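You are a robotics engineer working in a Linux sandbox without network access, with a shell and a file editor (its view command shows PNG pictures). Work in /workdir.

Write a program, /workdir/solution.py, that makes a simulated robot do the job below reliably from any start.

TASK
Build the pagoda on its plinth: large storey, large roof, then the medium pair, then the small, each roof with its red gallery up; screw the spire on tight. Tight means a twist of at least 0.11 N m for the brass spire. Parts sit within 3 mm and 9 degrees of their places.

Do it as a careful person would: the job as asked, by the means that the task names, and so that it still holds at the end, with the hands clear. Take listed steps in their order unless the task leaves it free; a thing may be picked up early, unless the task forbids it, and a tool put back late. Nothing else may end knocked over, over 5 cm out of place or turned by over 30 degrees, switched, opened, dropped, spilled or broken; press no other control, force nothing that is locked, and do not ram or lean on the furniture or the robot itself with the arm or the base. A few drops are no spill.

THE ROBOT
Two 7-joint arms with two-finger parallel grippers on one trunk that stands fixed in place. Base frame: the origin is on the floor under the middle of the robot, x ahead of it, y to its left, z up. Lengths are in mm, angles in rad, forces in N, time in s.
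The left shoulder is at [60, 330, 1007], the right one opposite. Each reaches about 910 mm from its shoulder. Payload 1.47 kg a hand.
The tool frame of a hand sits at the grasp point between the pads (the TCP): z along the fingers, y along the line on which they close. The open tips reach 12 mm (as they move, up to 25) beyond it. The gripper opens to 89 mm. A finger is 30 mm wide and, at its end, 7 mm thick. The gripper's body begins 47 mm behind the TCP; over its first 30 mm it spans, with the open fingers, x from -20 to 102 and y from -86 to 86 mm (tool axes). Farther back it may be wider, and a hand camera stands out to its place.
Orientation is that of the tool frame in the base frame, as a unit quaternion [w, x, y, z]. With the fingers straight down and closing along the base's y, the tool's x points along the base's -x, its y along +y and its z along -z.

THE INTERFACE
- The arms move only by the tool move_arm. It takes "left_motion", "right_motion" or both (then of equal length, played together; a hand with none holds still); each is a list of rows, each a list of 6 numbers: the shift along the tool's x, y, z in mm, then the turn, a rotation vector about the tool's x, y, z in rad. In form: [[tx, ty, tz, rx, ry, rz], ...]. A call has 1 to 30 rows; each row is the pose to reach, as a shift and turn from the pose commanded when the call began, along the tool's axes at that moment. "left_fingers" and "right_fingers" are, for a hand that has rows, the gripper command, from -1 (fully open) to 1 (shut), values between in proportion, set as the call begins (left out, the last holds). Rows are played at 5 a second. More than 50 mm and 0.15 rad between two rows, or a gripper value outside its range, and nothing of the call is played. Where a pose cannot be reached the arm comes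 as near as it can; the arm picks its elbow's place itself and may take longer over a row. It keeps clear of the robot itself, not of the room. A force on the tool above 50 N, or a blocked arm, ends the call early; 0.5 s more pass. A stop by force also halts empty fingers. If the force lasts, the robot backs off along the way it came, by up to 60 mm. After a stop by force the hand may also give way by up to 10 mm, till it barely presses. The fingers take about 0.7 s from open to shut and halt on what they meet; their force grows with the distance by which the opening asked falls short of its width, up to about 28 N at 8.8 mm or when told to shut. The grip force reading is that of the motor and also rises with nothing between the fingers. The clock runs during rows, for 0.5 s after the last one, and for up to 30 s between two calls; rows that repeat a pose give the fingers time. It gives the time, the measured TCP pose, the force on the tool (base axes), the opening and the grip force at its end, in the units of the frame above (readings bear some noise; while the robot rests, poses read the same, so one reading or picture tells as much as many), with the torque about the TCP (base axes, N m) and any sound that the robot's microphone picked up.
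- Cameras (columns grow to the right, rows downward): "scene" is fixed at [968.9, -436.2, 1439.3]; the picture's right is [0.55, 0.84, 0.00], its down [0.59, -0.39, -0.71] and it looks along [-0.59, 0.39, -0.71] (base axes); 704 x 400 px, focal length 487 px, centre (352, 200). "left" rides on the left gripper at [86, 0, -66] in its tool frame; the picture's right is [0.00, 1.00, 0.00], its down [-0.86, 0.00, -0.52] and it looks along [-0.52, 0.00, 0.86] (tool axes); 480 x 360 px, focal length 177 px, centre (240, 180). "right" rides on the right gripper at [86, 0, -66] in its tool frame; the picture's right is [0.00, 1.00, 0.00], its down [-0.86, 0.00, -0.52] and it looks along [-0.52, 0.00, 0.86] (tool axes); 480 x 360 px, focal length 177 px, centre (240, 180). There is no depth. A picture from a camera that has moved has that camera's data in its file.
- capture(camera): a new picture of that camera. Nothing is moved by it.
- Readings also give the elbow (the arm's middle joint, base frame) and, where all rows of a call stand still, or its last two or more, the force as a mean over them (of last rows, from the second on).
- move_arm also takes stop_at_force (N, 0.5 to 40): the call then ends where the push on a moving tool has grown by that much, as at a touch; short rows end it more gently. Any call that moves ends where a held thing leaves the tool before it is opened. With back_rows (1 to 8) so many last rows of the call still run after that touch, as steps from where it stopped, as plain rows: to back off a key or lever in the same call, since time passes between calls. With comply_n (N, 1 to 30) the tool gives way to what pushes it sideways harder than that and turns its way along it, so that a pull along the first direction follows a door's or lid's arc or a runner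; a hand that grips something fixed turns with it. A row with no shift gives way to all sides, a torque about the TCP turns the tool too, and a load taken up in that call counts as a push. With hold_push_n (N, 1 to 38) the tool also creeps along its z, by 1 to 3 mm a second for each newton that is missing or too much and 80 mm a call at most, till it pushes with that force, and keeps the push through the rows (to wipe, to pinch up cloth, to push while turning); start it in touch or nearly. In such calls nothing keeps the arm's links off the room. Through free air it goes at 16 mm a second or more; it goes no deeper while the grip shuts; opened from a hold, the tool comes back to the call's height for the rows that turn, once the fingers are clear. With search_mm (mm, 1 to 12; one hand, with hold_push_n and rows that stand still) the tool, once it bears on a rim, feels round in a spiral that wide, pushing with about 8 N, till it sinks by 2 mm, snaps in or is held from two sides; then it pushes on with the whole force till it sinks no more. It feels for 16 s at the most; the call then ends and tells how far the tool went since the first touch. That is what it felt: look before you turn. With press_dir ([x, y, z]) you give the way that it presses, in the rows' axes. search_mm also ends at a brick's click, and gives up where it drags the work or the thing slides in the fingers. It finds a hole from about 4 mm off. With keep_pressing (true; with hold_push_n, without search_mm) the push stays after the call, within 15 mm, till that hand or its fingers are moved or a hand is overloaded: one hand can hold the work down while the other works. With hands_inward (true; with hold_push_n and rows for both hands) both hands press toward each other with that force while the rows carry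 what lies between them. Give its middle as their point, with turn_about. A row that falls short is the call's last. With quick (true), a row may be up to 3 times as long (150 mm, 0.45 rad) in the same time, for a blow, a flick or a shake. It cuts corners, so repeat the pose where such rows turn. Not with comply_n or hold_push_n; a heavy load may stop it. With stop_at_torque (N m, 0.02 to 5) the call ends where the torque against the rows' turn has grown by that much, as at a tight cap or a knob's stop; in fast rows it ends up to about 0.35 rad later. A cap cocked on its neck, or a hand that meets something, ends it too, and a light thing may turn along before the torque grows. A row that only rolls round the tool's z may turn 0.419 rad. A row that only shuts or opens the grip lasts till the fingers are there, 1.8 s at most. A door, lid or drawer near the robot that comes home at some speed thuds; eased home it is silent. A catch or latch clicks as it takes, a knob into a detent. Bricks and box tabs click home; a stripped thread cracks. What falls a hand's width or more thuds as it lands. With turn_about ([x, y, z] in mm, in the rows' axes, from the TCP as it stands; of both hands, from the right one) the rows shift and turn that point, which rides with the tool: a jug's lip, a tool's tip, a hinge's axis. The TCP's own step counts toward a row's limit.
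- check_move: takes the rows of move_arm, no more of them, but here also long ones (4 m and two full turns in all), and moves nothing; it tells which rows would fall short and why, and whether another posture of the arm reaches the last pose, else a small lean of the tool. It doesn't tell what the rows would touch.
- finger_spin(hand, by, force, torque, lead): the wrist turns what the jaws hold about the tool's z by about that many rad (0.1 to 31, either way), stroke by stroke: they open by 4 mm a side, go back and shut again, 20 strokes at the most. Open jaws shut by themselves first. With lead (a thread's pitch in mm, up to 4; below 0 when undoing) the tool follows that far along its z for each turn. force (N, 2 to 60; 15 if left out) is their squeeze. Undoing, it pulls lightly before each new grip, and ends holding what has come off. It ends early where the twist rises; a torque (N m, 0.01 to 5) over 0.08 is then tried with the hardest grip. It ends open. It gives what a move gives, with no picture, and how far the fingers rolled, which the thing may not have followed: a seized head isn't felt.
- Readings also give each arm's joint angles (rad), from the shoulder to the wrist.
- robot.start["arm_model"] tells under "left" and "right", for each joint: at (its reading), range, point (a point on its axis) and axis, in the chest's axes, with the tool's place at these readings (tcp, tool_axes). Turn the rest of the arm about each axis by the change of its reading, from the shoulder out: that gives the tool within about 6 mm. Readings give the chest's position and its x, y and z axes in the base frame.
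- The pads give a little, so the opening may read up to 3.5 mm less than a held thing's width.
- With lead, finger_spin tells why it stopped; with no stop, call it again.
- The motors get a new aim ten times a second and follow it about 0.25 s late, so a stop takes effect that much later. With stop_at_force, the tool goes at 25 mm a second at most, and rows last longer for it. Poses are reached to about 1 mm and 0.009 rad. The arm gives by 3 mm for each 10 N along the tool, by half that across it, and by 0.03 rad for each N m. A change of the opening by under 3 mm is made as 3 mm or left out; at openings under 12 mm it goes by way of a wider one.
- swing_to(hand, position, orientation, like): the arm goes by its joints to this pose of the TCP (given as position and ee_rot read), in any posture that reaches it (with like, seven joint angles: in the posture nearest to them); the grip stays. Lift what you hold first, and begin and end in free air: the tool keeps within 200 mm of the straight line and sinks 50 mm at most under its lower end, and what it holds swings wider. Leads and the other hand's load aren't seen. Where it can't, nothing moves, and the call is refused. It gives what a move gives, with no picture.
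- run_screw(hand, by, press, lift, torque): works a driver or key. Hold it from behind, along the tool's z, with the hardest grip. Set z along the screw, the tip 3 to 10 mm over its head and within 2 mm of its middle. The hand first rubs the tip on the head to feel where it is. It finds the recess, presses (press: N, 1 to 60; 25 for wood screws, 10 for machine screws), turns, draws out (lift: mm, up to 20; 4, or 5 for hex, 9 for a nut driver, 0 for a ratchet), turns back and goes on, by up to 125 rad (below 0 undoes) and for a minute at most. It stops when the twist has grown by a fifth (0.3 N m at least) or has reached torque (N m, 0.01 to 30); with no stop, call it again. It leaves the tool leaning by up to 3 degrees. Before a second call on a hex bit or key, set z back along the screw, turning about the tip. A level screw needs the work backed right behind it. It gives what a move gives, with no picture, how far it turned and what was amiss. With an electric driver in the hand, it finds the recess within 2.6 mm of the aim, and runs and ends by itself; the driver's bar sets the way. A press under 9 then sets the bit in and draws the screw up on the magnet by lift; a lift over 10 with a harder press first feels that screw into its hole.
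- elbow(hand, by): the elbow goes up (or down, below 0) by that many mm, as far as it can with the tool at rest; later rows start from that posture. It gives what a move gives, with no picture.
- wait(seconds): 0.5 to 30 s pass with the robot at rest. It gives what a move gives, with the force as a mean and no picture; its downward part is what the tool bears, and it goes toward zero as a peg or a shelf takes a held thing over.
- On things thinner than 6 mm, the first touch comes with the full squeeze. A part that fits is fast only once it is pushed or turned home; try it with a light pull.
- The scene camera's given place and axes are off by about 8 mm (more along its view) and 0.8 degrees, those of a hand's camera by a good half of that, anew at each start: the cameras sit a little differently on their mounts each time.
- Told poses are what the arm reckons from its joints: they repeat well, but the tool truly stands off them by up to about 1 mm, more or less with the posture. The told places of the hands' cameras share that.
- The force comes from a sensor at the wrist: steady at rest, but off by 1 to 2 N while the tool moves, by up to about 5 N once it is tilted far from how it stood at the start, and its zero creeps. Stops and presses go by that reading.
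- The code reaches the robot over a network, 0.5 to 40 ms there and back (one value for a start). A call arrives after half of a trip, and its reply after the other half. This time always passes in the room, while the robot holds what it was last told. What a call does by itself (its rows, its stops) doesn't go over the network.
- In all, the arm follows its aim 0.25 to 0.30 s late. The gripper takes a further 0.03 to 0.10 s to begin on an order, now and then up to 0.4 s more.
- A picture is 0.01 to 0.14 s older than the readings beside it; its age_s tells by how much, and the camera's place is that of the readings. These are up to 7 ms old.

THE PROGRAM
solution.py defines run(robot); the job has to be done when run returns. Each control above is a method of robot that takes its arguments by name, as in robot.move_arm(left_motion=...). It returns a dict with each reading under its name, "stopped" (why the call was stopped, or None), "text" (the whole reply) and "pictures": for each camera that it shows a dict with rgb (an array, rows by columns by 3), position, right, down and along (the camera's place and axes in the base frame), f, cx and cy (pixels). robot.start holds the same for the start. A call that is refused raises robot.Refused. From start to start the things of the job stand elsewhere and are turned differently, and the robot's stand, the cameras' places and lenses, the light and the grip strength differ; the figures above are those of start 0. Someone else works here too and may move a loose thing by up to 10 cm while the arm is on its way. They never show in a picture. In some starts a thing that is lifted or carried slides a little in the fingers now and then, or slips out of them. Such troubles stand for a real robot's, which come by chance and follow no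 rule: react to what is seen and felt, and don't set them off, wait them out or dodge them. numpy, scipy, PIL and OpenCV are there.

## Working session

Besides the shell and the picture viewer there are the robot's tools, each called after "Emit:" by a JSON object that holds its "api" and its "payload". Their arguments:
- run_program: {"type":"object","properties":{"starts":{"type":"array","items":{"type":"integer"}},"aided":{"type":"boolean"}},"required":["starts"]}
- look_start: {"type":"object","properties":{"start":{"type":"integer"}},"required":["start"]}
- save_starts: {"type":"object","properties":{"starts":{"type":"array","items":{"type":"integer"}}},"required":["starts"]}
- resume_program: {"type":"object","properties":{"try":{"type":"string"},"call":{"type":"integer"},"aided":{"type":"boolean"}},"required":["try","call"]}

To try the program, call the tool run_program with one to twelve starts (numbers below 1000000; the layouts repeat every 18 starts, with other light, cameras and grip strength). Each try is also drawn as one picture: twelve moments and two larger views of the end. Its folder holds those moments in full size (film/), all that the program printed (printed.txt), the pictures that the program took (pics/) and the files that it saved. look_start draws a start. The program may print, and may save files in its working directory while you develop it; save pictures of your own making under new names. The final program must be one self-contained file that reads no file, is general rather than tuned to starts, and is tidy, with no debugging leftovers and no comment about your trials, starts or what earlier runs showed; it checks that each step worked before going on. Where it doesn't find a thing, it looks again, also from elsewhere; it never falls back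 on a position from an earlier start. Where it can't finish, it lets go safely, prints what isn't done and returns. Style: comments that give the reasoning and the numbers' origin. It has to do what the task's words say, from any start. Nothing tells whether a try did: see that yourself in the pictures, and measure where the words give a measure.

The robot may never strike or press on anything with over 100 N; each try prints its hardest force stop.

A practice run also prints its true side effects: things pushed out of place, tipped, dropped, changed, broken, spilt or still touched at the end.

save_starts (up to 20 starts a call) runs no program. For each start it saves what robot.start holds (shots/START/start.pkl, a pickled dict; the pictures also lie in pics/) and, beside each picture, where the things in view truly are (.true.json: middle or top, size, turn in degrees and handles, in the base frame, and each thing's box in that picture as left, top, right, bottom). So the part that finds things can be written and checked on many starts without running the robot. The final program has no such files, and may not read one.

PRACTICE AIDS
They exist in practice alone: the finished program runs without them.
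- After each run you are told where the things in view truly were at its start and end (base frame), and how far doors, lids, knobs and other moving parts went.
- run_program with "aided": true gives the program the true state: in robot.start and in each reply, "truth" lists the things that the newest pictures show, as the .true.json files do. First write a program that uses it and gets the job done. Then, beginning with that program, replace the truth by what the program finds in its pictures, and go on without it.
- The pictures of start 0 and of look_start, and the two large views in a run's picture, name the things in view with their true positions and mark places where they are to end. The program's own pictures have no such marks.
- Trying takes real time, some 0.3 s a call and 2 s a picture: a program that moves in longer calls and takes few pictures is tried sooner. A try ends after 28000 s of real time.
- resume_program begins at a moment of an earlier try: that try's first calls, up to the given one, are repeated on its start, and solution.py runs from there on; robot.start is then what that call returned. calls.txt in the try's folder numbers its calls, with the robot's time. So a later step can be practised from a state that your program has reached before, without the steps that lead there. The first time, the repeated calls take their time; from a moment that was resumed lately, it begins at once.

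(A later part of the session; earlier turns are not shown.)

Emit:
{"api": "run_program", "payload": {"starts": [108,109,110,111,112,113,114,115,116,117,121,122], "aided": false}}

```text
start 108: the program ran to its end; ended at 597 s after 337 calls; force stops 0; side effects: none; picture: runs/041_start108/film.png
truly, at the start (base frame, mm): pagoda plinth middle [603.0, -128.0, 853.0], turned -83.0 degrees; large pagoda storey middle [603.0, -324.0, 776.0], turned -166.0 degrees; large pagoda roof middle [611.0, 12.0, 772.0], turned -87.0 degrees; medium pagoda storey middle [481.0, 41.0, 774.0], turned -8.0 degrees; medium pagoda roof middle [620.0, -235.0, 772.0], turned -90.0 degrees; small pagoda storey middle [498.0, -287.0, 772.0], turned 117.0 degrees; small pagoda roof middle [495.0, -86.0, 772.0], turned -96.0 degrees; brass spire middle [603.0, 120.0, 769.0], turned -79.0 degrees; recipe card middle [745.0, 160.0, 761.0], turned -86.0 degrees; new paperback middle [758.0, -8.0, 782.0], turned -97.0 degrees; paperback book middle [755.0, -10.0, 768.0], turned -84.0 degrees
truly, at the end (base frame, mm): pagoda plinth middle [603.0, -128.0, 853.0], turned -84.0 degrees; large pagoda roof middle [603.0, -129.0, 825.0], turned -84.0 degrees; medium pagoda roof middle [602.0, -129.0, 876.0], turned -84.0 degrees; small pagoda roof middle [603.0, -129.0, 924.0], turned -83.0 degrees; brass spire middle [603.0, -128.0, 971.0], turned 134.0 degrees; fabric mist bottle middle [660.0, -604.0, 1191.0], turned -100.0 degrees
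truly, parts that move: right bench drawer slides from 0 (shut) to 320 (open) mm: 0 at the start, 0 to 0 on the way, 0 at the end; disc player play key slides from 0 (shut) to 2 (open) mm: -0 at the start, -0 to -0 on the way, -0 at the end; disc player skip key slides from 0 (shut) to 2 (open) mm: -0 at the start, -0 to -0 on the way, -0 at the end; disc player open catch slides from 0 (shut) to 6 (open) mm: -0 at the start, -0 to -0 on the way, -0 at the end; cassette tray slides from 0 (shut) to 86 (open) mm: 0.3 at the start, 0.3 to 0.3 on the way, 0.3 at the end; eject key slides from 0 (shut) to 8 (open) mm: -0 at the start, -0 to -0 on the way, -0 at the end; disc player lid turns from 0 (shut) to 100 (open) degrees: 0.1 at the start, 0.1 to 0.1 on the way, 0.1 at the end; radio volume dial turns from 0 (shut) to 270 (open) degrees: 0 at the start, 0 to 0 on the way, 0 at the end
The spire has taken a twist of 0.33 N m.
The pagoda is built and its spire is tight.
calls 337 t 597.2 cpu 80 real 973

start 109: the program ran to its end; ended at 816 s after 455 calls; force stops 0; side effects: none; picture: runs/041_start109/film.png
truly, at the start (base frame, mm): pagoda plinth middle [682.0, -41.0, 853.0], turned -89.0 degrees; large pagoda storey middle [566.0, -204.0, 776.0], turned -93.0 degrees; large pagoda roof middle [671.0, 123.0, 772.0], turned -109.0 degrees; medium pagoda storey middle [654.0, 226.0, 774.0], turned 91.0 degrees; medium pagoda roof middle [668.0, -186.0, 772.0], turned -96.0 degrees; small pagoda storey middle [551.0, -277.0, 772.0], turned 83.0 degrees; small pagoda roof middle [560.0, -53.0, 772.0], turned -118.0 degrees; brass spire middle [551.0, 53.0, 769.0], turned 117.0 degrees; recipe card middle [795.0, 210.0, 761.0],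 turned -86.0 degrees
truly, at the end (base frame, mm): pagoda plinth middle [683.0, -42.0, 853.0], turned -91.0 degrees; large pagoda storey middle [683.0, -42.0, 798.0], turned -1.0 degrees; large pagoda roof middle [683.0, -42.0, 825.0], turned -91.0 degrees; medium pagoda storey middle [683.0, -42.0, 851.0], turned 0.0 degrees; medium pagoda roof middle [683.0, -42.0, 876.0], turned -90.0 degrees; small pagoda storey middle [683.0, -42.0, 900.0], turned 179.0 degrees; small pagoda roof middle [683.0, -42.0, 924.0], turned -90.0 degrees; brass spire middle [683.0, -42.0, 971.0], turned -139.0 degrees
truly, parts that move: right bench drawer slides from 0 (shut) to 320 (open) mm: 0 at the start, 0 to 0 on the way, 0 at the end; disc player play key slides from 0 (shut) to 2 (open) mm: -0 at the start, -0 to -0 on the way, -0 at the end; radio volume dial turns from 0 (shut) to 270 (open) degrees: 0 at the start, 0 to 0 on the way, 0 at the end; radio rewind key slides from 0 (shut) to 2 (open) mm: -0 at the start, -0 to -0 on the way, -0 at the end; eject key slides from 0 (shut) to 8 (open) mm: -0 at the start, -0 to -0 on the way, -0 at the end; disc player skip key slides from 0 (shut) to 2 (open) mm: -0 at the start, -0 to -0 on the way, -0 at the end; disc player open catch slides from 0 (shut) to 6 (open) mm: -0 at the start, -0 to -0 on the way, -0 at the end; radio play key slides from 0 (shut) to 2 (open) mm: -0 at the start, -0 to -0 on the way, -0 at the end
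 37   64 TROUBLE the large storey is not where it should be
The spire has taken a twist of 0.38 N m.
358  660 TROUBLE the spire is not where it should be
395  722 TROUBLE the spire is not where it should be
The spire has taken a twist of 0.31 N m.
The pagoda is built and its spire is tight.
calls 455 t 816.1 cpu 112 real 1227

start 110: the program ran to its end; ended at 590 s after 325 calls; force stops 0; side effects: none; picture: runs/041_start110/film.png
truly, at the start (base frame, mm): pagoda plinth middle [607.0, -115.0, 853.0], turned -172.0 degrees; large pagoda storey middle [585.0, -329.0, 776.0], turned 70.0 degrees; large pagoda roof middle [608.0, 164.0, 772.0], turned -57.0 degrees; medium pagoda storey middle [651.0, 0.0, 774.0], turned 102.0 degrees; medium pagoda roof middle [636.0, -225.0, 772.0], turned -92.0 degrees; small pagoda storey middle [539.0, -248.0, 772.0], turned 5.0 degrees; small pagoda roof middle [495.0, -159.0, 772.0], turned -87.0 degrees; brass spire middle [491.0, 138.0, 769.0], turned 53.0 degrees
truly, at the end (base frame, mm): pagoda plinth middle [607.0, -115.0, 853.0], turned -173.0 degrees; large pagoda roof middle [607.0, -115.0, 825.0], turned -82.0 degrees; medium pagoda storey middle [607.0, -115.0, 851.0], turned 98.0 degrees; medium pagoda roof middle [607.0, -115.0, 876.0], turned -173.0 degrees; small pagoda storey middle [606.0, -115.0, 900.0], turned -82.0 degrees; small pagoda roof middle [606.0, -115.0, 924.0], turned -82.0 degrees; brass spire middle [607.0, -115.0, 971.0], turned -156.0 degrees
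truly, parts that move: right bench drawer slides from 0 (shut) to 320 (open) mm: 0 at the start, 0 to 0 on the way, 0 at the end; disc player open catch slides from 0 (shut) to 6 (open) mm: -0 at the start, -0 to -0 on the way, -0 at the end; disc player play key slides from 0 (shut) to 2 (open) mm: -0 at the start, -0 to -0 on the way, -0 at the end; disc player skip key slides from 0 (shut) to 2 (open) mm: -0 at the start, -0 to -0 on the way, -0 at the end; eject key slides from 0 (shut) to 8 (open) mm: -0 at the start, -0 to -0 on the way, -0 at the end; cassette tray slides from 0 (shut) to 86 (open) mm: 0.3 at the start, 0.3 to 0.3 on the way, 0.3 at the end; disc player lid turns from 0 (shut) to 100 (open) degrees: 0.1 at the start, 0.1 to 0.1 on the way, 0.1 at the end; radio volume dial turns from 0 (shut) to 270 (open) degrees: 0 at the start, 0 to 0 on the way, 0 at the end
The spire has taken a twist of 0.34 N m.
The pagoda is built and its spire is tight.
calls 325 t 590.1 cpu 74 real 1017

start 111: the program ran to its end; ended at 573 s after 332 calls; force stops 0; side effects: none; picture: runs/041_start111/film.png
truly, at the start (base frame, mm): pagoda plinth middle [582.0, -12.0, 853.0], turned -95.0 degrees; large pagoda storey middle [460.0, -108.0, 776.0], turned -98.0 degrees; large pagoda roof middle [543.0, 121.0, 772.0], turned 21.0 degrees; medium pagoda storey middle [486.0, 229.0, 774.0], turned -91.0 degrees; medium pagoda roof middle [562.0, -178.0, 772.0], turned 103.0 degrees; small pagoda storey middle [437.0, -197.0, 772.0], turned -30.0 degrees; small pagoda roof middle [471.0, -6.0, 772.0], turned -92.0 degrees; brass spire middle [558.0, 236.0, 769.0], turned -148.0 degrees; cassette middle [690.0, -210.0, 764.0],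 turned -82.0 degrees; cassette middle [695.0, -80.0, 764.0], turned -100.0 degrees; eject key middle [721.0, -434.0, 905.0], slid to -0.0 (shut 0.0, open 8.0); radio rewind key middle [748.0, -442.0, 970.0], slid to -0.0 (shut 0.0, open 2.0); cassette middle [780.0, -205.0, 764.0], turned -95.0 degrees; new paperback middle [708.0, 92.0, 782.0], turned -97.0 degrees; paperback book middle [705.0, 90.0, 768.0], turned -84.0 degrees
truly, at the end (base frame, mm): pagoda plinth middle [581.0, -10.0, 853.0], turned -97.0 degrees; large pagoda roof middle [582.0, -10.0, 825.0], turned -7.0 degrees; medium pagoda roof middle [581.0, -10.0, 876.0], turned 173.0 degrees; small pagoda storey middle [581.0, -10.0, 900.0], turned 173.0 degrees; small pagoda roof middle [581.0, -10.0, 924.0], turned -97.0 degrees; brass spire middle [581.0, -10.0, 971.0], turned -120.0 degrees
truly, parts that move: eject key slides from 0 (shut) to 8 (open) mm: -0 at the start, -0 to -0 on the way, -0 at the end; radio rewind key slides from 0 (shut) to 2 (open) mm: -0 at the start, -0 to -0 on the way, -0 at the end; right bench drawer slides from 0 (shut) to 320 (open) mm: 0 at the start, 0 to 0 on the way, 0 at the end; disc player open catch slides from 0 (shut) to 6 (open) mm: -0 at the start, -0 to -0 on the way, -0 at the end; disc player play key slides from 0 (shut) to 2 (open) mm: -0 at the start, -0 to -0 on the way, -0 at the end; disc player skip key slides from 0 (shut) to 2 (open) mm: -0 at the start, -0 to -0 on the way, -0 at the end; disc player lid turns from 0 (shut) to 100 (open) degrees: 0.1 at the start, 0.1 to 0.1 on the way, 0.1 at the end; radio volume dial turns from 0 (shut) to 270 (open) degrees: 0 at the start, 0 to 0 on the way, 0 at the end
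The spire has taken a twist of 0.37 N m.
The pagoda is built and its spire is tight.
calls 332 t 572.9 cpu 68 real 954

start 112: the program ran to its end; ended at 671 s after 369 calls; force stops 0; side effects: none; picture: runs/041_start112/film.png
truly, at the start (base frame, mm): pagoda plinth middle [660.0, 0.0, 853.0], turned -87.0 degrees; large pagoda storey middle [669.0, -211.0, 776.0], turned 4.0 degrees; large pagoda roof middle [650.0, 125.0, 772.0], turned -101.0 degrees; medium pagoda storey middle [624.0, 255.0, 774.0], turned -12.0 degrees; medium pagoda roof middle [668.0, -114.0, 772.0], turned 75.0 degrees; small pagoda storey middle [522.0, -156.0, 772.0], turned 96.0 degrees; small pagoda roof middle [533.0, 53.0, 772.0], turned 5.0 degrees; brass spire middle [559.0, 165.0, 769.0], turned -78.0 degrees; cassette middle [790.0, -210.0, 764.0], turned -82.0 degrees; cassette middle [795.0, -80.0, 764.0], turned -100.0 degrees
truly, at the end (base frame, mm): pagoda plinth middle [661.0, 0.0, 853.0], turned -89.0 degrees; large pagoda roof middle [661.0, 0.0, 825.0], turned -88.0 degrees; medium pagoda roof middle [661.0, 0.0, 876.0], turned 93.0 degrees; small pagoda roof middle [661.0, 0.0, 924.0], turned 3.0 degrees; brass spire middle [661.0, 0.0, 971.0], turned 167.0 degrees
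truly, parts that move: right bench drawer slides from 0 (shut) to 320 (open) mm: 0 at the start, 0 to 0 on the way, 0 at the end; disc player open catch slides from 0 (shut) to 6 (open) mm: -0 at the start, -0 to -0 on the way, -0 at the end; disc player skip key slides from 0 (shut) to 2 (open) mm: -0 at the start, -0 to -0 on the way, -0 at the end; disc player play key slides from 0 (shut) to 2 (open) mm: -0 at the start, -0 to -0 on the way, -0 at the end; cassette tray slides from 0 (shut) to 86 (open) mm: 0.3 at the start, 0.3 to 0.3 on the way, 0.3 at the end; radio power key slides from 0 (shut) to 2 (open) mm: -0 at the start, -0 to -0 on the way, -0 at the end; eject key slides from 0 (shut) to 8 (open) mm: -0 at the start, -0 to -0 on the way, -0 at the end; disc player lid turns from 0 (shut) to 100 (open) degrees: 0.1 at the start, 0.1 to 0.1 on the way, 0.1 at the end
 86  145 TROUBLE the medium storey is not where it should be
The spire has taken a twist of 0.40 N m.
The pagoda is built and its spire is tight.
calls 369 t 671.4 cpu 109 real 1106

start 113: the program ran to its end; ended at 637 s after 346 calls; force stops 0; side effects: none; picture: runs/041_start113/film.png
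truly, at the start (base frame, mm): pagoda plinth middle [578.0, 150.0, 853.0], turned 2.0 degrees; large pagoda storey middle [556.0, 42.0, 776.0], turned -41.0 degrees; large pagoda roof middle [453.0, 185.0, 772.0], turned -169.0 degrees; medium pagoda storey middle [592.0, 275.0, 774.0], turned -158.0 degrees; medium pagoda roof middle [576.0, -76.0, 772.0], turned -179.0 degrees; small pagoda storey middle [462.0, 87.0, 772.0], turned -2.0 degrees; small pagoda roof middle [544.0, 374.0, 772.0], turned 174.0 degrees; brass spire middle [391.0, 309.0, 769.0], turned -155.0 degrees; recipe card middle [695.0, 360.0, 761.0], turned -86.0 degrees; new paperback middle [708.0, 192.0, 782.0], turned -97.0 degrees; cassette middle [695.0, 20.0, 764.0], turned -100.0 degrees; paperback book middle [705.0, 190.0, 768.0], turned -84.0 degrees; cassette middle [690.0, -110.0, 764.0], turned -82.0 degrees; recipe card middle [795.0, 375.0, 761.0], turned -93.0 degrees; radio volume dial middle [758.0, -335.0, 1027.0], turned to 0.0 degrees (shut 0.0, open 270.0)
truly, at the end (base frame, mm): pagoda plinth middle [577.0, 150.0, 853.0], turned 1.0 degrees; large pagoda storey middle [577.0, 150.0, 798.0], turned -89.0 degrees; large pagoda roof middle [577.0, 150.0, 825.0], turned -179.0 degrees; medium pagoda storey middle [577.0, 150.0, 851.0], turned -179.0 degrees; medium pagoda roof middle [577.0, 150.0, 876.0], turned -179.0 degrees; small pagoda storey middle [577.0, 151.0, 900.0], turned 91.0 degrees; small pagoda roof middle [578.0, 151.0, 924.0], turned -179.0 degrees; brass spire middle [577.0, 150.0, 971.0], turned -100.0 degrees
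truly, parts that move: radio volume dial turns from 0 (shut) to 270 (open) degrees: 0 at the start, 0 to 0 on the way, 0 at the end; right bench drawer slides from 0 (shut) to 320 (open) mm: 0 at the start, 0 to 0 on the way, 0 at the end; disc player play key slides from 0 (shut) to 2 (open) mm: -0 at the start, -0 to -0 on the way, -0 at the end; disc player skip key slides from 0 (shut) to 2 (open) mm: -0 at the start, -0 to -0 on the way, -0 at the end; disc player open catch slides from 0 (shut) to 6 (open) mm: -0 at the start, -0 to -0 on the way, -0 at the end; disc player lid turns from 0 (shut) to 100 (open) degrees: 0.1 at the start, 0.1 to 0.1 on the way, 0.1 at the end; eject key slides from 0 (shut) to 8 (open) mm: -0 at the start, -0 to -0 on the way, -0 at the end; radio rewind key slides from 0 (shut) to 2 (open) mm: -0 at the start, -0 to -0 on the way, -0 at the end
The spire has taken a twist of 0.30 N m.
The pagoda is built and its spire is tight.
calls 346 t 637.1 cpu 111 real 1055

start 114: the program ran to its end; ended at 642 s after 345 calls; force stops 0; side effects: none; picture: runs/041_start114/film.png
truly, at the start (base frame, mm): pagoda plinth middle [470.0, -55.0, 853.0], turned -90.0 degrees; large pagoda storey middle [428.0, -153.0, 776.0], turned 1.0 degrees; large pagoda roof middle [467.0, 96.0, 772.0], turned -106.0 degrees; medium pagoda storey middle [350.0, 144.0, 774.0], turned -72.0 degrees; medium pagoda roof middle [481.0, -259.0, 772.0], turned -61.0 degrees; small pagoda storey middle [340.0, 50.0, 772.0], turned -86.0 degrees; small pagoda roof middle [343.0, -83.0, 772.0], turned 7.0 degrees; brass spire middle [290.0, 179.0, 768.0], turned -106.0 degrees; radio volume dial middle [658.0, -485.0, 1027.0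], turned to 0.0 degrees (shut 0.0, open 270.0); cassette middle [590.0, -260.0, 764.0], turned -82.0 degrees; radio rewind key middle [648.0, -492.0, 970.0], slid to -0.0 (shut 0.0, open 2.0); eject key middle [621.0, -484.0, 905.0], slid to -0.0 (shut 0.0, open 8.0); cassette middle [595.0, -130.0, 764.0], turned -100.0 degrees; new paperback middle [608.0, 42.0, 782.0], turned -97.0 degrees; radio play key middle [690.0, -492.0, 970.0], slid to -0.0 (shut 0.0, open 2.0); paperback book middle [605.0, 40.0, 768.0], turned -84.0 degrees
truly, at the end (base frame, mm): pagoda plinth middle [469.0, -55.0, 853.0], turned -90.0 degrees; large pagoda storey middle [468.0, -55.0, 798.0], turned 0.0 degrees; large pagoda roof middle [468.0, -55.0, 825.0], turned -90.0 degrees; medium pagoda roof middle [468.0, -56.0, 876.0], turned 0.0 degrees; small pagoda storey middle [469.0, -55.0, 900.0], turned -180.0 degrees; small pagoda roof middle [468.0, -55.0, 924.0], turned 91.0 degrees; brass spire middle [469.0, -55.0, 971.0], turned -179.0 degrees; cassette middle [590.0, -260.0, 764.0], turned -82.0 degrees; radio volume dial middle [658.0, -485.0, 1027.0], turned to 0.0 degrees (shut 0.0, open 270.0); eject key middle [621.0, -484.0, 905.0], slid to -0.0 (shut 0.0, open 8.0); radio rewind key middle [648.0, -492.0, 970.0], slid to -0.0 (shut 0.0, open 2.0); cassette middle [595.0, -130.0, 764.0], turned -100.0 degrees
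truly, parts that move: radio volume dial turns from 0 (shut) to 270 (open) degrees: 0 at the start, 0 to 0 on the way, 0 at the end; radio rewind key slides from 0 (shut) to 2 (open) mm: -0 at the start, -0 to -0 on the way, -0 at the end; eject key slides from 0 (shut) to 8 (open) mm: -0 at the start, -0 to -0 on the way, -0 at the end; radio play key slides from 0 (shut) to 2 (open) mm: -0 at the start, -0 to -0 on the way, -0 at the end; right bench drawer slides from 0 (shut) to 320 (open) mm: 0 at the start, 0 to 0 on the way, 0 at the end; disc player play key slides from 0 (shut) to 2 (open) mm: -0 at the start, -0 to -0 on the way, -0 at the end; disc player skip key slides from 0 (shut) to 2 (open) mm: -0 at the start, -0 to -0 on the way, -0 at the end; disc player open catch slides from 0 (shut) to 6 (open) mm: -0 at the start, -0 to -0 on the way, -0 at the end
 37   69 TROUBLE a move was stopped in row 3 (right hand): the held thing left the tool; the commanded pose is
 99  192 ASTRAY [ 1.41  0.04 -0.57  2.03  0.68  0.89  1.72] [ 1.03  0.03 -0.18  2.03  0.67  0.88  1.72]
The spire has taken a twist of 0.36 N m.
The pagoda is built and its spire is tight.
calls 345 t 642.0 cpu 118 real 1147

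start 115: the program ran to its end; ended at 571 s after 321 calls; force stops 0; side effects: none; picture: runs/041_start115/film.png
truly, at the start (base frame, mm): pagoda plinth middle [574.0, -100.0, 853.0], turned -72.0 degrees; large pagoda storey middle [439.0, -145.0, 776.0], turned 83.0 degrees; large pagoda roof middle [539.0, 225.0, 772.0], turned 29.0 degrees; medium pagoda storey middle [597.0, 108.0, 774.0], turned 59.0 degrees; medium pagoda roof middle [571.0, -272.0, 772.0], turned 17.0 degrees; small pagoda storey middle [461.0, -224.0, 772.0], turned 129.0 degrees; small pagoda roof middle [450.0, 0.0, 772.0], turned -85.0 degrees; brass spire middle [525.0, 72.0, 769.0], turned 174.0 degrees; cassette middle [690.0, -260.0, 764.0], turned -82.0 degrees; cassette middle [695.0, -130.0, 764.0], turned -100.0 degrees; fabric mist bottle middle [610.0, -554.0, 1191.0], turned -100.0 degrees; eject key middle [721.0, -484.0, 905.0], slid to -0.0 (shut 0.0, open 8.0); radio volume dial middle [758.0, -485.0, 1027.0], turned to 0.0 degrees (shut 0.0, open 270.0)
truly, at the end (base frame, mm): pagoda plinth middle [574.0, -101.0, 853.0], turned -72.0 degrees; large pagoda storey middle [575.0, -101.0, 798.0], turned 108.0 degrees; large pagoda roof middle [574.0, -101.0, 825.0], turned -71.0 degrees; medium pagoda storey middle [574.0, -101.0, 851.0], turned 19.0 degrees; medium pagoda roof middle [575.0, -101.0, 876.0], turned 19.0 degrees; small pagoda storey middle [575.0, -101.0, 900.0], turned -162.0 degrees; small pagoda roof middle [575.0, -101.0, 924.0], turned -161.0 degrees; brass spire middle [574.0, -101.0, 971.0], turned -131.0 degrees; fabric mist bottle middle [610.0, -554.0, 1191.0], turned -100.0 degrees
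truly, parts that move: eject key slides from 0 (shut) to 8 (open) mm: -0 at the start, -0 to -0 on the way, -0 at the end; radio volume dial turns from 0 (shut) to 270 (open) degrees: 0 at the start, 0 to 0 on the way, 0 at the end; disc player play key slides from 0 (shut) to 2 (open) mm: -0 at the start, -0 to -0 on the way, -0 at the end; disc player skip key slides from 0 (shut) to 2 (open) mm: -0 at the start, -0 to -0 on the way, -0 at the end; right bench drawer slides from 0 (shut) to 320 (open) mm: 0 at the start, 0 to 0 on the way, 0 at the end; disc player open catch slides from 0 (shut) to 6 (open) mm: -0 at the start, -0 to -0 on the way, -0 at the end; radio rewind key slides from 0 (shut) to 2 (open) mm: -0 at the start, -0 to -0 on the way, -0 at the end; radio play key slides from 0 (shut) to 2 (open) mm: -0 at the start, -0 to -0 on the way, -0 at the end
The spire has taken a twist of 0.35 N m.
The pagoda is built and its spire is tight.
calls 321 t 571.3 cpu 77 real 1025

start 116: the program ran to its end; ended at 707 s after 391 calls; force stops 0; side effects: none; picture: runs/041_start116/film.png
truly, at the start (base frame, mm): pagoda plinth middle [567.0, -14.0, 853.0], turned -68.0 degrees; large pagoda storey middle [445.0, -134.0, 776.0], turned 82.0 degrees; large pagoda roof middle [556.0, 218.0, 772.0], turned 172.0 degrees; medium pagoda storey middle [442.0, 206.0, 774.0], turned 17.0 degrees; medium pagoda roof middle [580.0, -173.0, 772.0], turned -97.0 degrees; small pagoda storey middle [466.0, -210.0, 772.0], turned 149.0 degrees; small pagoda roof middle [437.0, -1.0, 772.0], turned -92.0 degrees; brass spire middle [459.0, 89.0, 769.0], turned -92.0 degrees; cassette middle [690.0, -210.0, 764.0], turned -82.0 degrees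; cassette middle [695.0, -80.0, 764.0], turned -100.0 degrees; eject key middle [721.0, -434.0, 905.0], slid to -0.0 (shut 0.0, open 8.0); cassette middle [780.0, -205.0, 764.0], turned -95.0 degrees
truly, at the end (base frame, mm): pagoda plinth middle [566.0, -14.0, 853.0], turned -67.0 degrees; large pagoda storey middle [566.0, -14.0, 798.0], turned 114.0 degrees; large pagoda roof middle [566.0, -14.0, 825.0], turned 113.0 degrees; medium pagoda roof middle [566.0, -14.0, 876.0], turned -67.0 degrees; small pagoda roof middle [566.0, -14.0, 924.0], turned -66.0 degrees; brass spire middle [566.0, -14.0, 971.0], turned -118.0 degrees
truly, parts that move: eject key slides from 0 (shut) to 8 (open) mm: -0 at the start, -0 to -0 on the way, -0 at the end; disc player open catch slides from 0 (shut) to 6 (open) mm: -0 at the start, -0 to -0 on the way, -0 at the end; disc player lid turns from 0 (shut) to 100 (open) degrees: 0.1 at the start, 0.1 to 0.1 on the way, 0.1 at the end; right bench drawer slides from 0 (shut) to 320 (open) mm: 0 at the start, 0 to 0 on the way, 0 at the end; disc player play key slides from 0 (shut) to 2 (open) mm: -0 at the start, -0 to -0 on the way, -0 at the end; disc player skip key slides from 0 (shut) to 2 (open) mm: -0 at the start, -0 to -0 on the way, -0 at the end; radio volume dial turns from 0 (shut) to 270 (open) degrees: 0 at the start, 0 to 0 on the way, 0 at the end; radio rewind key slides from 0 (shut) to 2 (open) mm: -0 at the start, -0 to -0 on the way, -0 at the end
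 37   64 TROUBLE the large storey is not where it should be
170  317 TROUBLE a move was stopped in row 7 (right hand): the arm was blocked (forearm on something outside);
211  404 ASTRAY [ 0.39  0.    0.2   1.54 -0.    1.5  -1.43] [ 0.78  0.   -0.19  1.54 -0.    1.5  -1.43]
The spire has taken a twist of 0.38 N m.
The pagoda is built and its spire is tight.
calls 391 t 707.0 cpu 128 real 1159

start 117: the program ran to its end; ended at 560 s after 261 calls; force stops 0; side effects: none; picture: runs/041_start117/film.png
truly, at the start (base frame, mm): pagoda plinth middle [662.0, -100.0, 853.0], turned -118.0 degrees; large pagoda storey middle [552.0, -163.0, 776.0], turned -90.0 degrees; large pagoda roof middle [647.0, 50.0, 772.0], turned -72.0 degrees; medium pagoda storey middle [543.0, 76.0, 774.0], turned 148.0 degrees; medium pagoda roof middle [686.0, -222.0, 772.0], turned 4.0 degrees; small pagoda storey middle [571.0, -275.0, 772.0], turned -42.0 degrees; small pagoda roof middle [543.0, -83.0, 772.0], turned -165.0 degrees; brass spire middle [541.0, 202.0, 769.0], turned -40.0 degrees; fabric mist bottle middle [710.0, -554.0, 1191.0], turned -100.0 degrees
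truly, at the end (base frame, mm): pagoda plinth middle [663.0, -100.0, 853.0], turned -118.0 degrees; large pagoda storey middle [663.0, -101.0, 798.0], turned -28.0 degrees; large pagoda roof middle [663.0, -101.0, 825.0], turned -118.0 degrees; medium pagoda storey middle [663.0, -100.0, 851.0], turned 153.0 degrees; medium pagoda roof middle [663.0, -101.0, 876.0], turned -28.0 degrees; small pagoda storey middle [638.0, -166.0, 778.0], turned -12.0 degrees; small pagoda roof middle [543.0, -83.0, 772.0], turned -165.0 degrees; brass spire middle [541.0, 202.0, 769.0], turned -40.0 degrees
truly, parts that move: right bench drawer slides from 0 (shut) to 320 (open) mm: 0 at the start, 0 to 0 on the way, 0 at the end; disc player open catch slides from 0 (shut) to 6 (open) mm: -0 at the start, -0 to -0 on the way, -0 at the end; disc player play key slides from 0 (shut) to 2 (open) mm: -0 at the start, -0 to -0 on the way, -0 at the end; disc player skip key slides from 0 (shut) to 2 (open) mm: -0 at the start, -0 to -0 on the way, -0 at the end; eject key slides from 0 (shut) to 8 (open) mm: -0 at the start, -0 to -0 on the way, -0 at the end; radio volume dial turns from 0 (shut) to 270 (open) degrees: 0 at the start, 0 to 0 on the way, 0 at the end; radio rewind key slides from 0 (shut) to 2 (open) mm: -0 at the start, -0 to -0 on the way, -0 at the end; radio play key slides from 0 (shut) to 2 (open) mm: -0 at the start, -0 to -0 on the way, -0 at the end
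 66  110 TROUBLE a move was stopped in row 3 (right hand): the held thing left the tool; the commanded pose is
162  292 TROUBLE a move was stopped in row 24 (right hand): the held thing left the tool; the commanded pose i
175  320 RELAY
192  360 TROUBLE a pose is out of reach
207  393 RELAY
209  401 TROUBLE no arm has a clear way
224  443 RELAY
228  457 TROUBLE no arm has a clear way
243  497 RELAY
245  505 TROUBLE no arm has a clear way
256  529 RELAY
260  550 TROUBLE no arm has a clear way
Not done, as no arm has a clear way. Still to be fitted: small storey, small roof, spire
calls 261 t 560.4 cpu 206 real 814

start 121: the program ran to its end; ended at 744 s after 409 calls; force stops 0; side effects: none; picture: runs/041_start121/film.png
truly, at the start (base frame, mm): pagoda plinth middle [683.0, 66.0, 853.0], turned -180.0 degrees; large pagoda storey middle [576.0, -37.0, 776.0], turned 89.0 degrees; large pagoda roof middle [571.0, 192.0, 772.0], turned 15.0 degrees; medium pagoda storey middle [690.0, 258.0, 774.0], turned 15.0 degrees; medium pagoda roof middle [585.0, -135.0, 772.0], turned -126.0 degrees; small pagoda storey middle [686.0, -36.0, 772.0], turned 160.0 degrees; small pagoda roof middle [566.0, 57.0, 772.0], turned 163.0 degrees; brass spire middle [571.0, 307.0, 769.0], turned 148.0 degrees; cassette middle [790.0, -160.0, 764.0], turned -82.0 degrees; cassette middle [795.0, -30.0, 764.0], turned -100.0 degrees
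truly, at the end (base frame, mm): pagoda plinth middle [683.0, 66.0, 853.0], turned 180.0 degrees; large pagoda roof middle [683.0, 66.0, 825.0], turned 0.0 degrees; medium pagoda roof middle [683.0, 65.0, 876.0], turned -89.0 degrees; small pagoda roof middle [683.0, 66.0, 924.0], turned -179.0 degrees; brass spire middle [683.0, 66.0, 971.0], turned -99.0 degrees
truly, parts that move: right bench drawer slides from 0 (shut) to 320 (open) mm: 0 at the start, 0 to 0 on the way, 0 at the end; disc player open catch slides from 0 (shut) to 6 (open) mm: -0 at the start, -0 to -0 on the way, -0 at the end; disc player play key slides from 0 (shut) to 2 (open) mm: -0 at the start, -0 to -0 on the way, -0 at the end; disc player skip key slides from 0 (shut) to 2 (open) mm: -0 at the start, -0 to -0 on the way, -0 at the end; eject key slides from 0 (shut) to 8 (open) mm: -0 at the start, -0 to -0 on the way, -0 at the end; disc player lid turns from 0 (shut) to 100 (open) degrees: 0.1 at the start, 0.1 to 0.1 on the way, 0.1 at the end; radio tuning dial turns from 0 (shut) to 280 (open) degrees: 0 at the start, 0 to 0 on the way, 0 at the end; cassette tray slides from 0 (shut) to 86 (open) mm: 0.3 at the start, 0.3 to 0.3 on the way, 0.3 at the end
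 34   56 TROUBLE the large storey is not where it should be
137  234 TROUBLE a move was stopped in row 3 (left hand): the held thing left the tool; the commanded pose is 
167  305 TROUBLE a move was stopped in row 5 (left hand): the held thing left the tool; the commanded pose is 
The spire has taken a twist of 0.37 N m.
The pagoda is built and its spire is tight.
calls 409 t 744.3 cpu 148 real 1186

start 122: the program ran to its end; ended at 582 s after 335 calls; force stops 0; side effects: none; picture: runs/041_start122/film.png
truly, at the start (base frame, mm): pagoda plinth middle [623.0, 217.0, 853.0], turned -90.0 degrees; large pagoda storey middle [501.0, 182.0, 776.0], turned 2.0 degrees; large pagoda roof middle [614.0, 376.0, 772.0], turned 173.0 degrees; medium pagoda storey middle [526.0, 261.0, 774.0], turned 145.0 degrees; medium pagoda roof middle [617.0, -38.0, 772.0], turned -114.0 degrees; small pagoda storey middle [569.0, 109.0, 772.0], turned 18.0 degrees; small pagoda roof middle [577.0, -143.0, 772.0], turned -86.0 degrees; brass spire middle [444.0, 306.0, 769.0], turned -32.0 degrees; cassette middle [740.0, -110.0, 764.0], turned -82.0 degrees; fabric mist bottle middle [660.0, -404.0, 1191.0], turned -100.0 degrees; eject key middle [771.0, -334.0, 905.0], slid to -0.0 (shut 0.0, open 8.0); cassette middle [745.0, 20.0, 764.0], turned -100.0 degrees; radio rewind key middle [798.0, -342.0, 970.0], slid to -0.0 (shut 0.0, open 2.0); radio volume dial middle [808.0, -335.0, 1027.0], turned to 0.0 degrees (shut 0.0, open 270.0)
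truly, at the end (base frame, mm): pagoda plinth middle [624.0, 217.0, 853.0], turned -87.0 degrees; large pagoda storey middle [625.0, 217.0, 798.0], turned 3.0 degrees; large pagoda roof middle [625.0, 217.0, 825.0], turned -176.0 degrees; medium pagoda storey middle [625.0, 217.0, 851.0], turned 96.0 degrees; medium pagoda roof middle [625.0, 217.0, 876.0], turned -86.0 degrees; small pagoda storey middle [625.0, 217.0, 900.0], turned 6.0 degrees; small pagoda roof middle [624.0, 217.0, 924.0], turned -83.0 degrees; brass spire middle [624.0, 217.0, 971.0], turned 176.0 degrees; fabric mist bottle middle [660.0, -404.0, 1191.0], turned -100.0 degrees
truly, parts that move: eject key slides from 0 (shut) to 8 (open) mm: -0 at the start, -0 to -0 on the way, -0 at the end; radio rewind key slides from 0 (shut) to 2 (open) mm: -0 at the start, -0 to -0 on the way, -0 at the end; radio volume dial turns from 0 (shut) to 270 (open) degrees: 0 at the start, 0 to 0 on the way, 0 at the end; disc player play key slides from 0 (shut) to 2 (open) mm: -0 at the start, -0 to -0 on the way, -0 at the end; disc player open catch slides from 0 (shut) to 6 (open) mm: -0 at the start, -0 to -0 on the way, -0 at the end; disc player skip key slides from 0 (shut) to 2 (open) mm: -0 at the start, -0 to -0 on the way, -0 at the end; right bench drawer slides from 0 (shut) to 320 (open) mm: 0 at the start, 0 to 0 on the way, 0 at the end; radio play key slides from 0 (shut) to 2 (open) mm: -0 at the start, -0 to -0 on the way, -0 at the end
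The spire has taken a twist of 0.35 N m.
The pagoda is built and its spire is tight.
calls 335 t 581.7 cpu 78 real 1008
```

```bash
cd /workdir; F='> [a-z_]* hardest\|> [a-z_]* stops so'; echo 116; grep -v "$F" runs/041_start116/log.txt | grep -B9 -A8 "forearm leant" | cut -c1-240; echo 109; grep -A28 "tighten" runs/041_start109/log.txt | cut -c1-220 | head -50; echo 117; awk '$1>=145' runs/041_start117/log.txt | cut -c1-200 | head -50
```

```text
116
147  266    lower 102 -> 104.8 [0.5 0.2 0.7]
151  270   on post? medium roof 0.75/0.9 [ 0.  0. -0.] Y 0.75/0.9 [ 0. -0. -0.] Y
151  270 small storey
151  270   state 151
151  270   plan left 1 0.11 [-0.13 -0.85 -0.34  2.36 -0.26  1.61 -1.76] 0.0
154  282   plan right 151 1.82 [-1.06 -0.22  1.32  1.97  0.06  1.38 -0.83] 0.36
159  301   saw small storey [0.78] res [0.26] moved [-0.9  0.6  0.1] [ 0.  -0.  -1.8]
161  302   saw small storey [0.71] res [0.24] moved [-0.3  0.  -0.1] [-0.1  0.1 -0. ]
163  306   grip 35.9 27.7
165  309      > move_arm the right forearm leant on something, up to 21 N | stops so far: 1 | stopped in row 7 (right hand): the arm was blocked (forearm on something outside); the commanded pose is now the measured one
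165  309   give up 35.9 185 40
170  317 TROUBLE a move was stopped in row 7 (right hand): the arm was blocked (forearm on something outside); the commanded pose is now the measured one
172  322   plan right 49 0.32 [ 0.52  0.28  0.03  1.51 -0.01  1.36 -0.85] 0.28
182  332   saw plinth [0.63 0.57 0.62 0.56] res [0.26 0.45 0.33 0.32] moved [ 0.4 -0.6  0. ] [ 0.1 -0.1 -0.4]
182  332   on post? small storey 0.45/0.9 [0. 5. 1.] n 0.25/0.9 [-11.  13. -12.] n 0.55/0.9 [-4.  1. -2.] n 0.29/1.0 [13. -6. -6.] n
182  332   find small storey [1.07 0.4 ](array([ 468., -210.]), np.float64(1.0)) small roof [1.21 0.11](array([437.,  -1.]), np.float64(1.0)) spire [0.53 0.19](array([459.,  89.]), np.float64(-0.2))
182  332   saw small storey [0.57 0.52 0.8  0.68] res [0.48 0.46 0.15 0.25] moved [ 0.1 -0.5  1.2] [-0.4 -1.1  0.2]
182  332   fallen True [ 467. -210.  774.] [90. 91.  1.] [30.91 30.86 30.52 30.51 29.84 17.56 16.33 12.85  7.15  5.7   5.33  5.27  2.45  2.26  1.85  1.77]
109
347  642   tighten 25.3 [0.   0.38 0.39] 
   push [1.1  0.41 0.22] fz -0.0013538998035041716
351  648   plan left 2 0.15 [ 0.13 -0.94 -0.47  2.35 -0.38  1.67 -0.55] 0.21
358  660   saw plinth [0.65] res [0.22] moved [ 1.  -1.2 -0.7] [-0.   0.3 -0.9]
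358  660   on post? spire 0.76/0.4 [ -0.   0. -21.] n 0.61/0.8 [-2.  1. -4.] n
358  660 TROUBLE the spire is not where it should be
359  661   plan right 15 0.96 [ 0.86  0.78 -0.83  0.91  0.55  1.63  2.77] 0.23
368  672   saw plinth [0.6  0.58 0.67 0.68] res [0.4  0.45 0.75 0.46] moved [-1.6 -1.3 -2.6] [-0.1  0.4 -0.4]
368  672   on post? spire 0.71/0.9 [-1. -0. -1.] Y 0.69/0.8 [ 1.  2. -4.] Y 0.54/1.0 [1. 0. 1.] Y 0.59/0.8 [-2.  0. -4.] Y
368  672   state 368
368  672   plan right 1 0.29 [-0.17 -0.85 -0.32  2.36 -0.24  1.6   2.4 ] 0.42
371  679   plan left 1 0.11 [ 0.24 -0.99 -0.52  2.34 -0.43  1.71 -1.52] 0.0
372  683   plan right 20 5.66 [ 0.38  0.52  0.02  1.26 -0.01  1.36 -0.39] 0.21
378  690   saw plinth [0.63] res [0.12] moved [ 0.7  2.1 -1.3] [-0.1 -0.   0.7]
378  690   on post? spire 0.55/0.9 [ 0. -0. -3.] Y 0.57/0.8 [-1. -6. -8.] Y
379  696   plan left 16 0.33 [ 0.74  0.43  0.21  2.14 -2.15  1.31 -0.52] 0.27
386  708   STEADY 68.0 [1.4 2.  0.6]
391  715   plan left 3 0.28 [ 0.05 -0.91 -0.43  2.35 -0.34  1.65  0.44] 0.41
395  722 TROUBLE the spire is not where it should be
397  725   plan right 51 2.24 [ 0.15  0.01  0.42  1.68 -0.    1.45 -0.82] 0.0
406  734   saw plinth [0.6  0.52 0.58 0.69] res [0.37 0.46 0.54 0.45] moved [ 0.3 -1.1 -0.6] [-0.2 -0.1 -0.7]
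406  734   on post? spire 0.73/0.7 [ 4. -1. -5.] Y 0.67/0.7 [ 7. -1. -9.] n 0.67/0.8 [ 7. -2. -6.] Y 0.61/0.8 [-0.  1. -4.] Y
406  734   state 406
406  734   plan right 3 0.43 [-0.91 -0.79  0.13  2.37  0.09  1.56 -0.12] 0.26
409  742   plan left 2 0.1 [ 0.21 -0.97 -0.51  2.34 -0.42  1.7  -0.5 ] 0.0
410  746   plan right 20 7.0 [ 0.25  0.53  0.21  1.25 -0.11  1.37 -0.33] 0.32
416  754   saw plinth [0.69] res [0.11] moved [-0.1  1.3 -1.1] [-0.1  0.   0.5]
416  754   on post? spire 0.62/0.9 [-0. -0.  0.] Y 0.55/0.8 [-1. -1. -4.] Y
417  759   plan left 47 0.45 [-0.15  0.86  0.22  1.44  1.45  1.46  0.85] 0.0
--
441  790   tighten 25.3 [0.   0.4  0.31] 
   push [0.22 0.23 1.09] fz -0.09290294504895037
445  798   plan left 4 0.25 [-0.34 -0.81 -0.22  2.37 -0.16  1.57  1.25] 0.0
452  809   saw plinth [0.72] res [0.14] moved [ 0.9  0.7 -1. ] [ 0.   0.  -0.2]
452  809   on post? spire 0.63/0.9 [ 0. -0. -4.] Y 0.56/0.8 [-1. -1. -5.] Y
452  809   plan right 4 0.12 [-0.16 -0.85 -0.33  2.36 -0.24  1.6  -0.73] 0.37
117
145  259    lower 157 -> 157.1 [ 0.6  0.8 -1. ]
146  262    lower 110 -> 110.4 [-2.3  0.5  0.4]
147  264    lower 102 -> 105.7 [ 0.1  1.2 -0.5]
151  268   on post? medium roof 0.60/0.9 [ 1. -0. -0.] Y 0.62/1.0 [2. 0. 1.] Y
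151  268 small storey
151  268   state 151
151  268   plan right 154 2.4 [ 0.75  0.34 -0.71  1.57  0.07  1.46 -0.79] 0.0
155  280   saw small storey [0.79] res [0.23] moved [-2.1  1.  -0. ] [ 0.1 -0.   0.3]
157  281   saw small storey [0.72] res [0.26] moved [-0.4  0.  -0.6] [-0.   0.   0.1]
159  284   grip 35.9 27.6
161  291      > move_arm stopped in row 24 (right hand): the held thing left the tool; the commanded pose is now the measured one
161  291   give up 0.0 112 41
162  292 TROUBLE a move was stopped in row 24 (right hand): the held thing left the tool; the commanded pose is now the measured one
164  296   plan right 22 0.74 [ 1.05  0.61 -0.93  1.25  0.48  1.51  1.93] 0.0
172  304   saw plinth [0.55 0.57 0.55 0.49] res [0.43 0.46 0.66 0.56] moved [ 2.   0.  -0.3] [-0.  -0.2 -0.1]
172  304   on post? small storey 0.37/0.9 [-5. -7. -3.] n 0.23/1.0 [  5. -15.  -5.] n 0.76/0.8 [-3. -1. -1.] Y 0.35/0.9 [10. -8. -6.] n
172  304   find small storey [1.31 0.32](array([ 637., -170.]), np.float64(0.0)) small roof [1.13 0.  ](array([544., -83.]), np.float64(1.0)) spire [0.09 0.08]MISSING
172  304   saw small storey [0.76 0.75 0.81 0.66] res [0.48 0.3  0.62 0.31] moved [ 0.6 -0.2  0.3] [ 2.1 -0.1 -0.5]
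172  304   fallen True [ 637. -169.  779.] [178.  90.  88.] [44.36 44.16 43.13 42.9  42.68 40.09  3.37  2.44  1.92 -3.48 -4.28 -4.69 -4.75 -7.24]
172  304   plan right 4 0.11 [ 0.2  -0.97 -0.5   2.34 -0.41  1.69 -0.51] 0.31
175  320 RELAY
176  320   spots [[531.0, 24.0], [600.0, 9.0], [576.0, 78.0]]
176  320   plan right 4 0.12 [ 0.13 -0.94 -0.47  2.35 -0.38  1.67 -0.55] 0.0
177  329   plan right 844 3.48 [-0.23 -0.09  0.52  2.26  0.42  0.54 -1.48] 0.42
182  346   saw small storey [0.62] res [0.32] moved [-0.6 -0.3  0.8] [ 0.1 -0.  -0.3]
184  348   saw small storey [0.63] res [0.27] moved [-0.4  0.   1.1] [-0.1 -0.1 -0.4]
186  352   grip 35.9 27.6
187  353   give up 35.9 86 34
192  360 TROUBLE a pose is out of reach
194  365   plan right 22 0.84 [ 0.78  0.49 -0.48  1.26  0.22  1.45  2.06] 0.0
204  378   saw plinth [0.56 0.56 0.56 0.48] res [0.36 0.47 0.47 0.46] moved [ 0.2 -0.   0.2] [-0.1 -0.3  0. ]
204  378   on post? small storey 0.33/0.8 [-4. -4. -9.] n 0.23/0.5 [-12.  -3. -20.] n 0.80/0.8 [-3. -1. -1.] Y 0.29/0.9 [ 7. -6.  0.] n
204  378   find small storey [1.76 0.28](array([ 640., -166.]), np.float64(0.0)) small roof [1.13 0.  ](array([544., -83.]), np.float64(1.0)) spire [0.1  0.07]MISSING
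204  378   saw small storey [0.84 0.7  0.78 0.66] res [0.48 0.35 0.43 0.33] moved [ 0.8 -0.1  0.8] [ 2.9 -0.4  0.1]
204  378   fallen True [ 640. -166.  779.] [177.  90.  87.] [42.   41.99 41.98 41.89 41.88 41.73 41.65 41.55  4.85  2.49  2.33  1.17 -1.8  -2.11 -2.38 -4.06]
204  378   plan right 3 0.09 [-0.26 -0.82 -0.27  2.36 -0.19  1.58  0.25] 0.38
207  393 RELAY
208  393   spots [[555.0, 24.0], [627.0, 18.0], [501.0, 69.0]]
208  393   plan right 4 0.18 [ 0.19 -0.96 -0.5   2.34 -0.4   1.69 -0.51] 0.09
209  401 TROUBLE no arm has a clear way
210  412   plan right 15 1.4 [ 0.95  0.58 -0.85  1.25  0.42  1.49  2.69] 0.34
221  426   saw plinth [0.48 0.5  0.56 0.49] res [0.45 0.43 0.39 0.42] moved [-0.6  0.4  0.2] [ 0.  -0.1  0.2]
221  426   on post? small storey 0.26/1.0 [-10.  -7.  -5.] n 0.22/1.0 [ -7. -18. -16.] n 0.42/0.9 [-6. -7. -4.] n 0.32/0.9 [ 18. -14. -12.] n
221  426   find small storey [1.74 0.23](array([ 641., -166.]), np.float64(0.0)) small roof [1.16 0.  ](array([544., -83.]), np.float64(1.0)) spire [0.37 0.09]MISSING
221  426   saw small storey [0.7  0.68 0.87 0.65] res [0.35 0.44 0.42 0.28] moved [-0.1  0.  -0. ] [ 1.1 -0.7  0.8]
221  426   fallen True [ 640. -166.  778.] [179.  91.  89.] [41.47 41.43 41.38 41.34 41.2  41.04 41.01 40.93 40.48 39.61  6.17  5.55  4.7   4.52  3.68  3.39]
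221  426   plan right 2 0.6 [ 0.01 -0.89 -0.41  2.35 -0.32  1.64  1.46] 0.26
224  443 RELAY
225  443   spots [[558.0, 24.0], [630.0, 18.0], [501.0, 66.0]]
225  443   plan right 0 0.39 [ 0.13 -0.94 -0.47  2.35 -0.38  1.67 -2.64] 0.0
```

```bash
cd /workdir && cat dev/show.py | head -20; python3 dev/show.py 041_start117 "[172,184,204]" 3 480 4 "small storey"; cat > solution.py <<'EOF'
def run(robot):
    s = robot.start
    print({k: s[k] for k in s if k.startswith('right')})
EOF
```

```text
import sys; sys.path.insert(0,'/workdir/dev')
from data import *
N=pickle.load(open(sys.argv[1]+'/notes.pkl','rb')); calls=eval(sys.argv[2]); z=float(sys.argv[3]); crop=int(sys.argv[4]); ims=[]
for grp in N:
    for n in grp:
        if n['call'] in calls and (len(sys.argv)<7 or sys.argv[6] in n['name']):
            g=resight(n,refine=False); ims.append(draw(g.view,[g],z,crop or None))
mont(ims,int(sys.argv[5]))Traceback (most recent call last):
  File "/workdir/dev/show.py", line 3, in <module>
    N=pickle.load(open(sys.argv[1]+'/notes.pkl','rb')); calls=eval(sys.argv[2]); z=float(sys.argv[3]); crop=int(sys.argv[4]); ims=[]
                  ~~~~^^^^^^^^^^^^^^^^^^^^^^^^^^^^^^^
FileNotFoundError: [Errno 2] No such file or directory: '041_start117/notes.pkl'
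```

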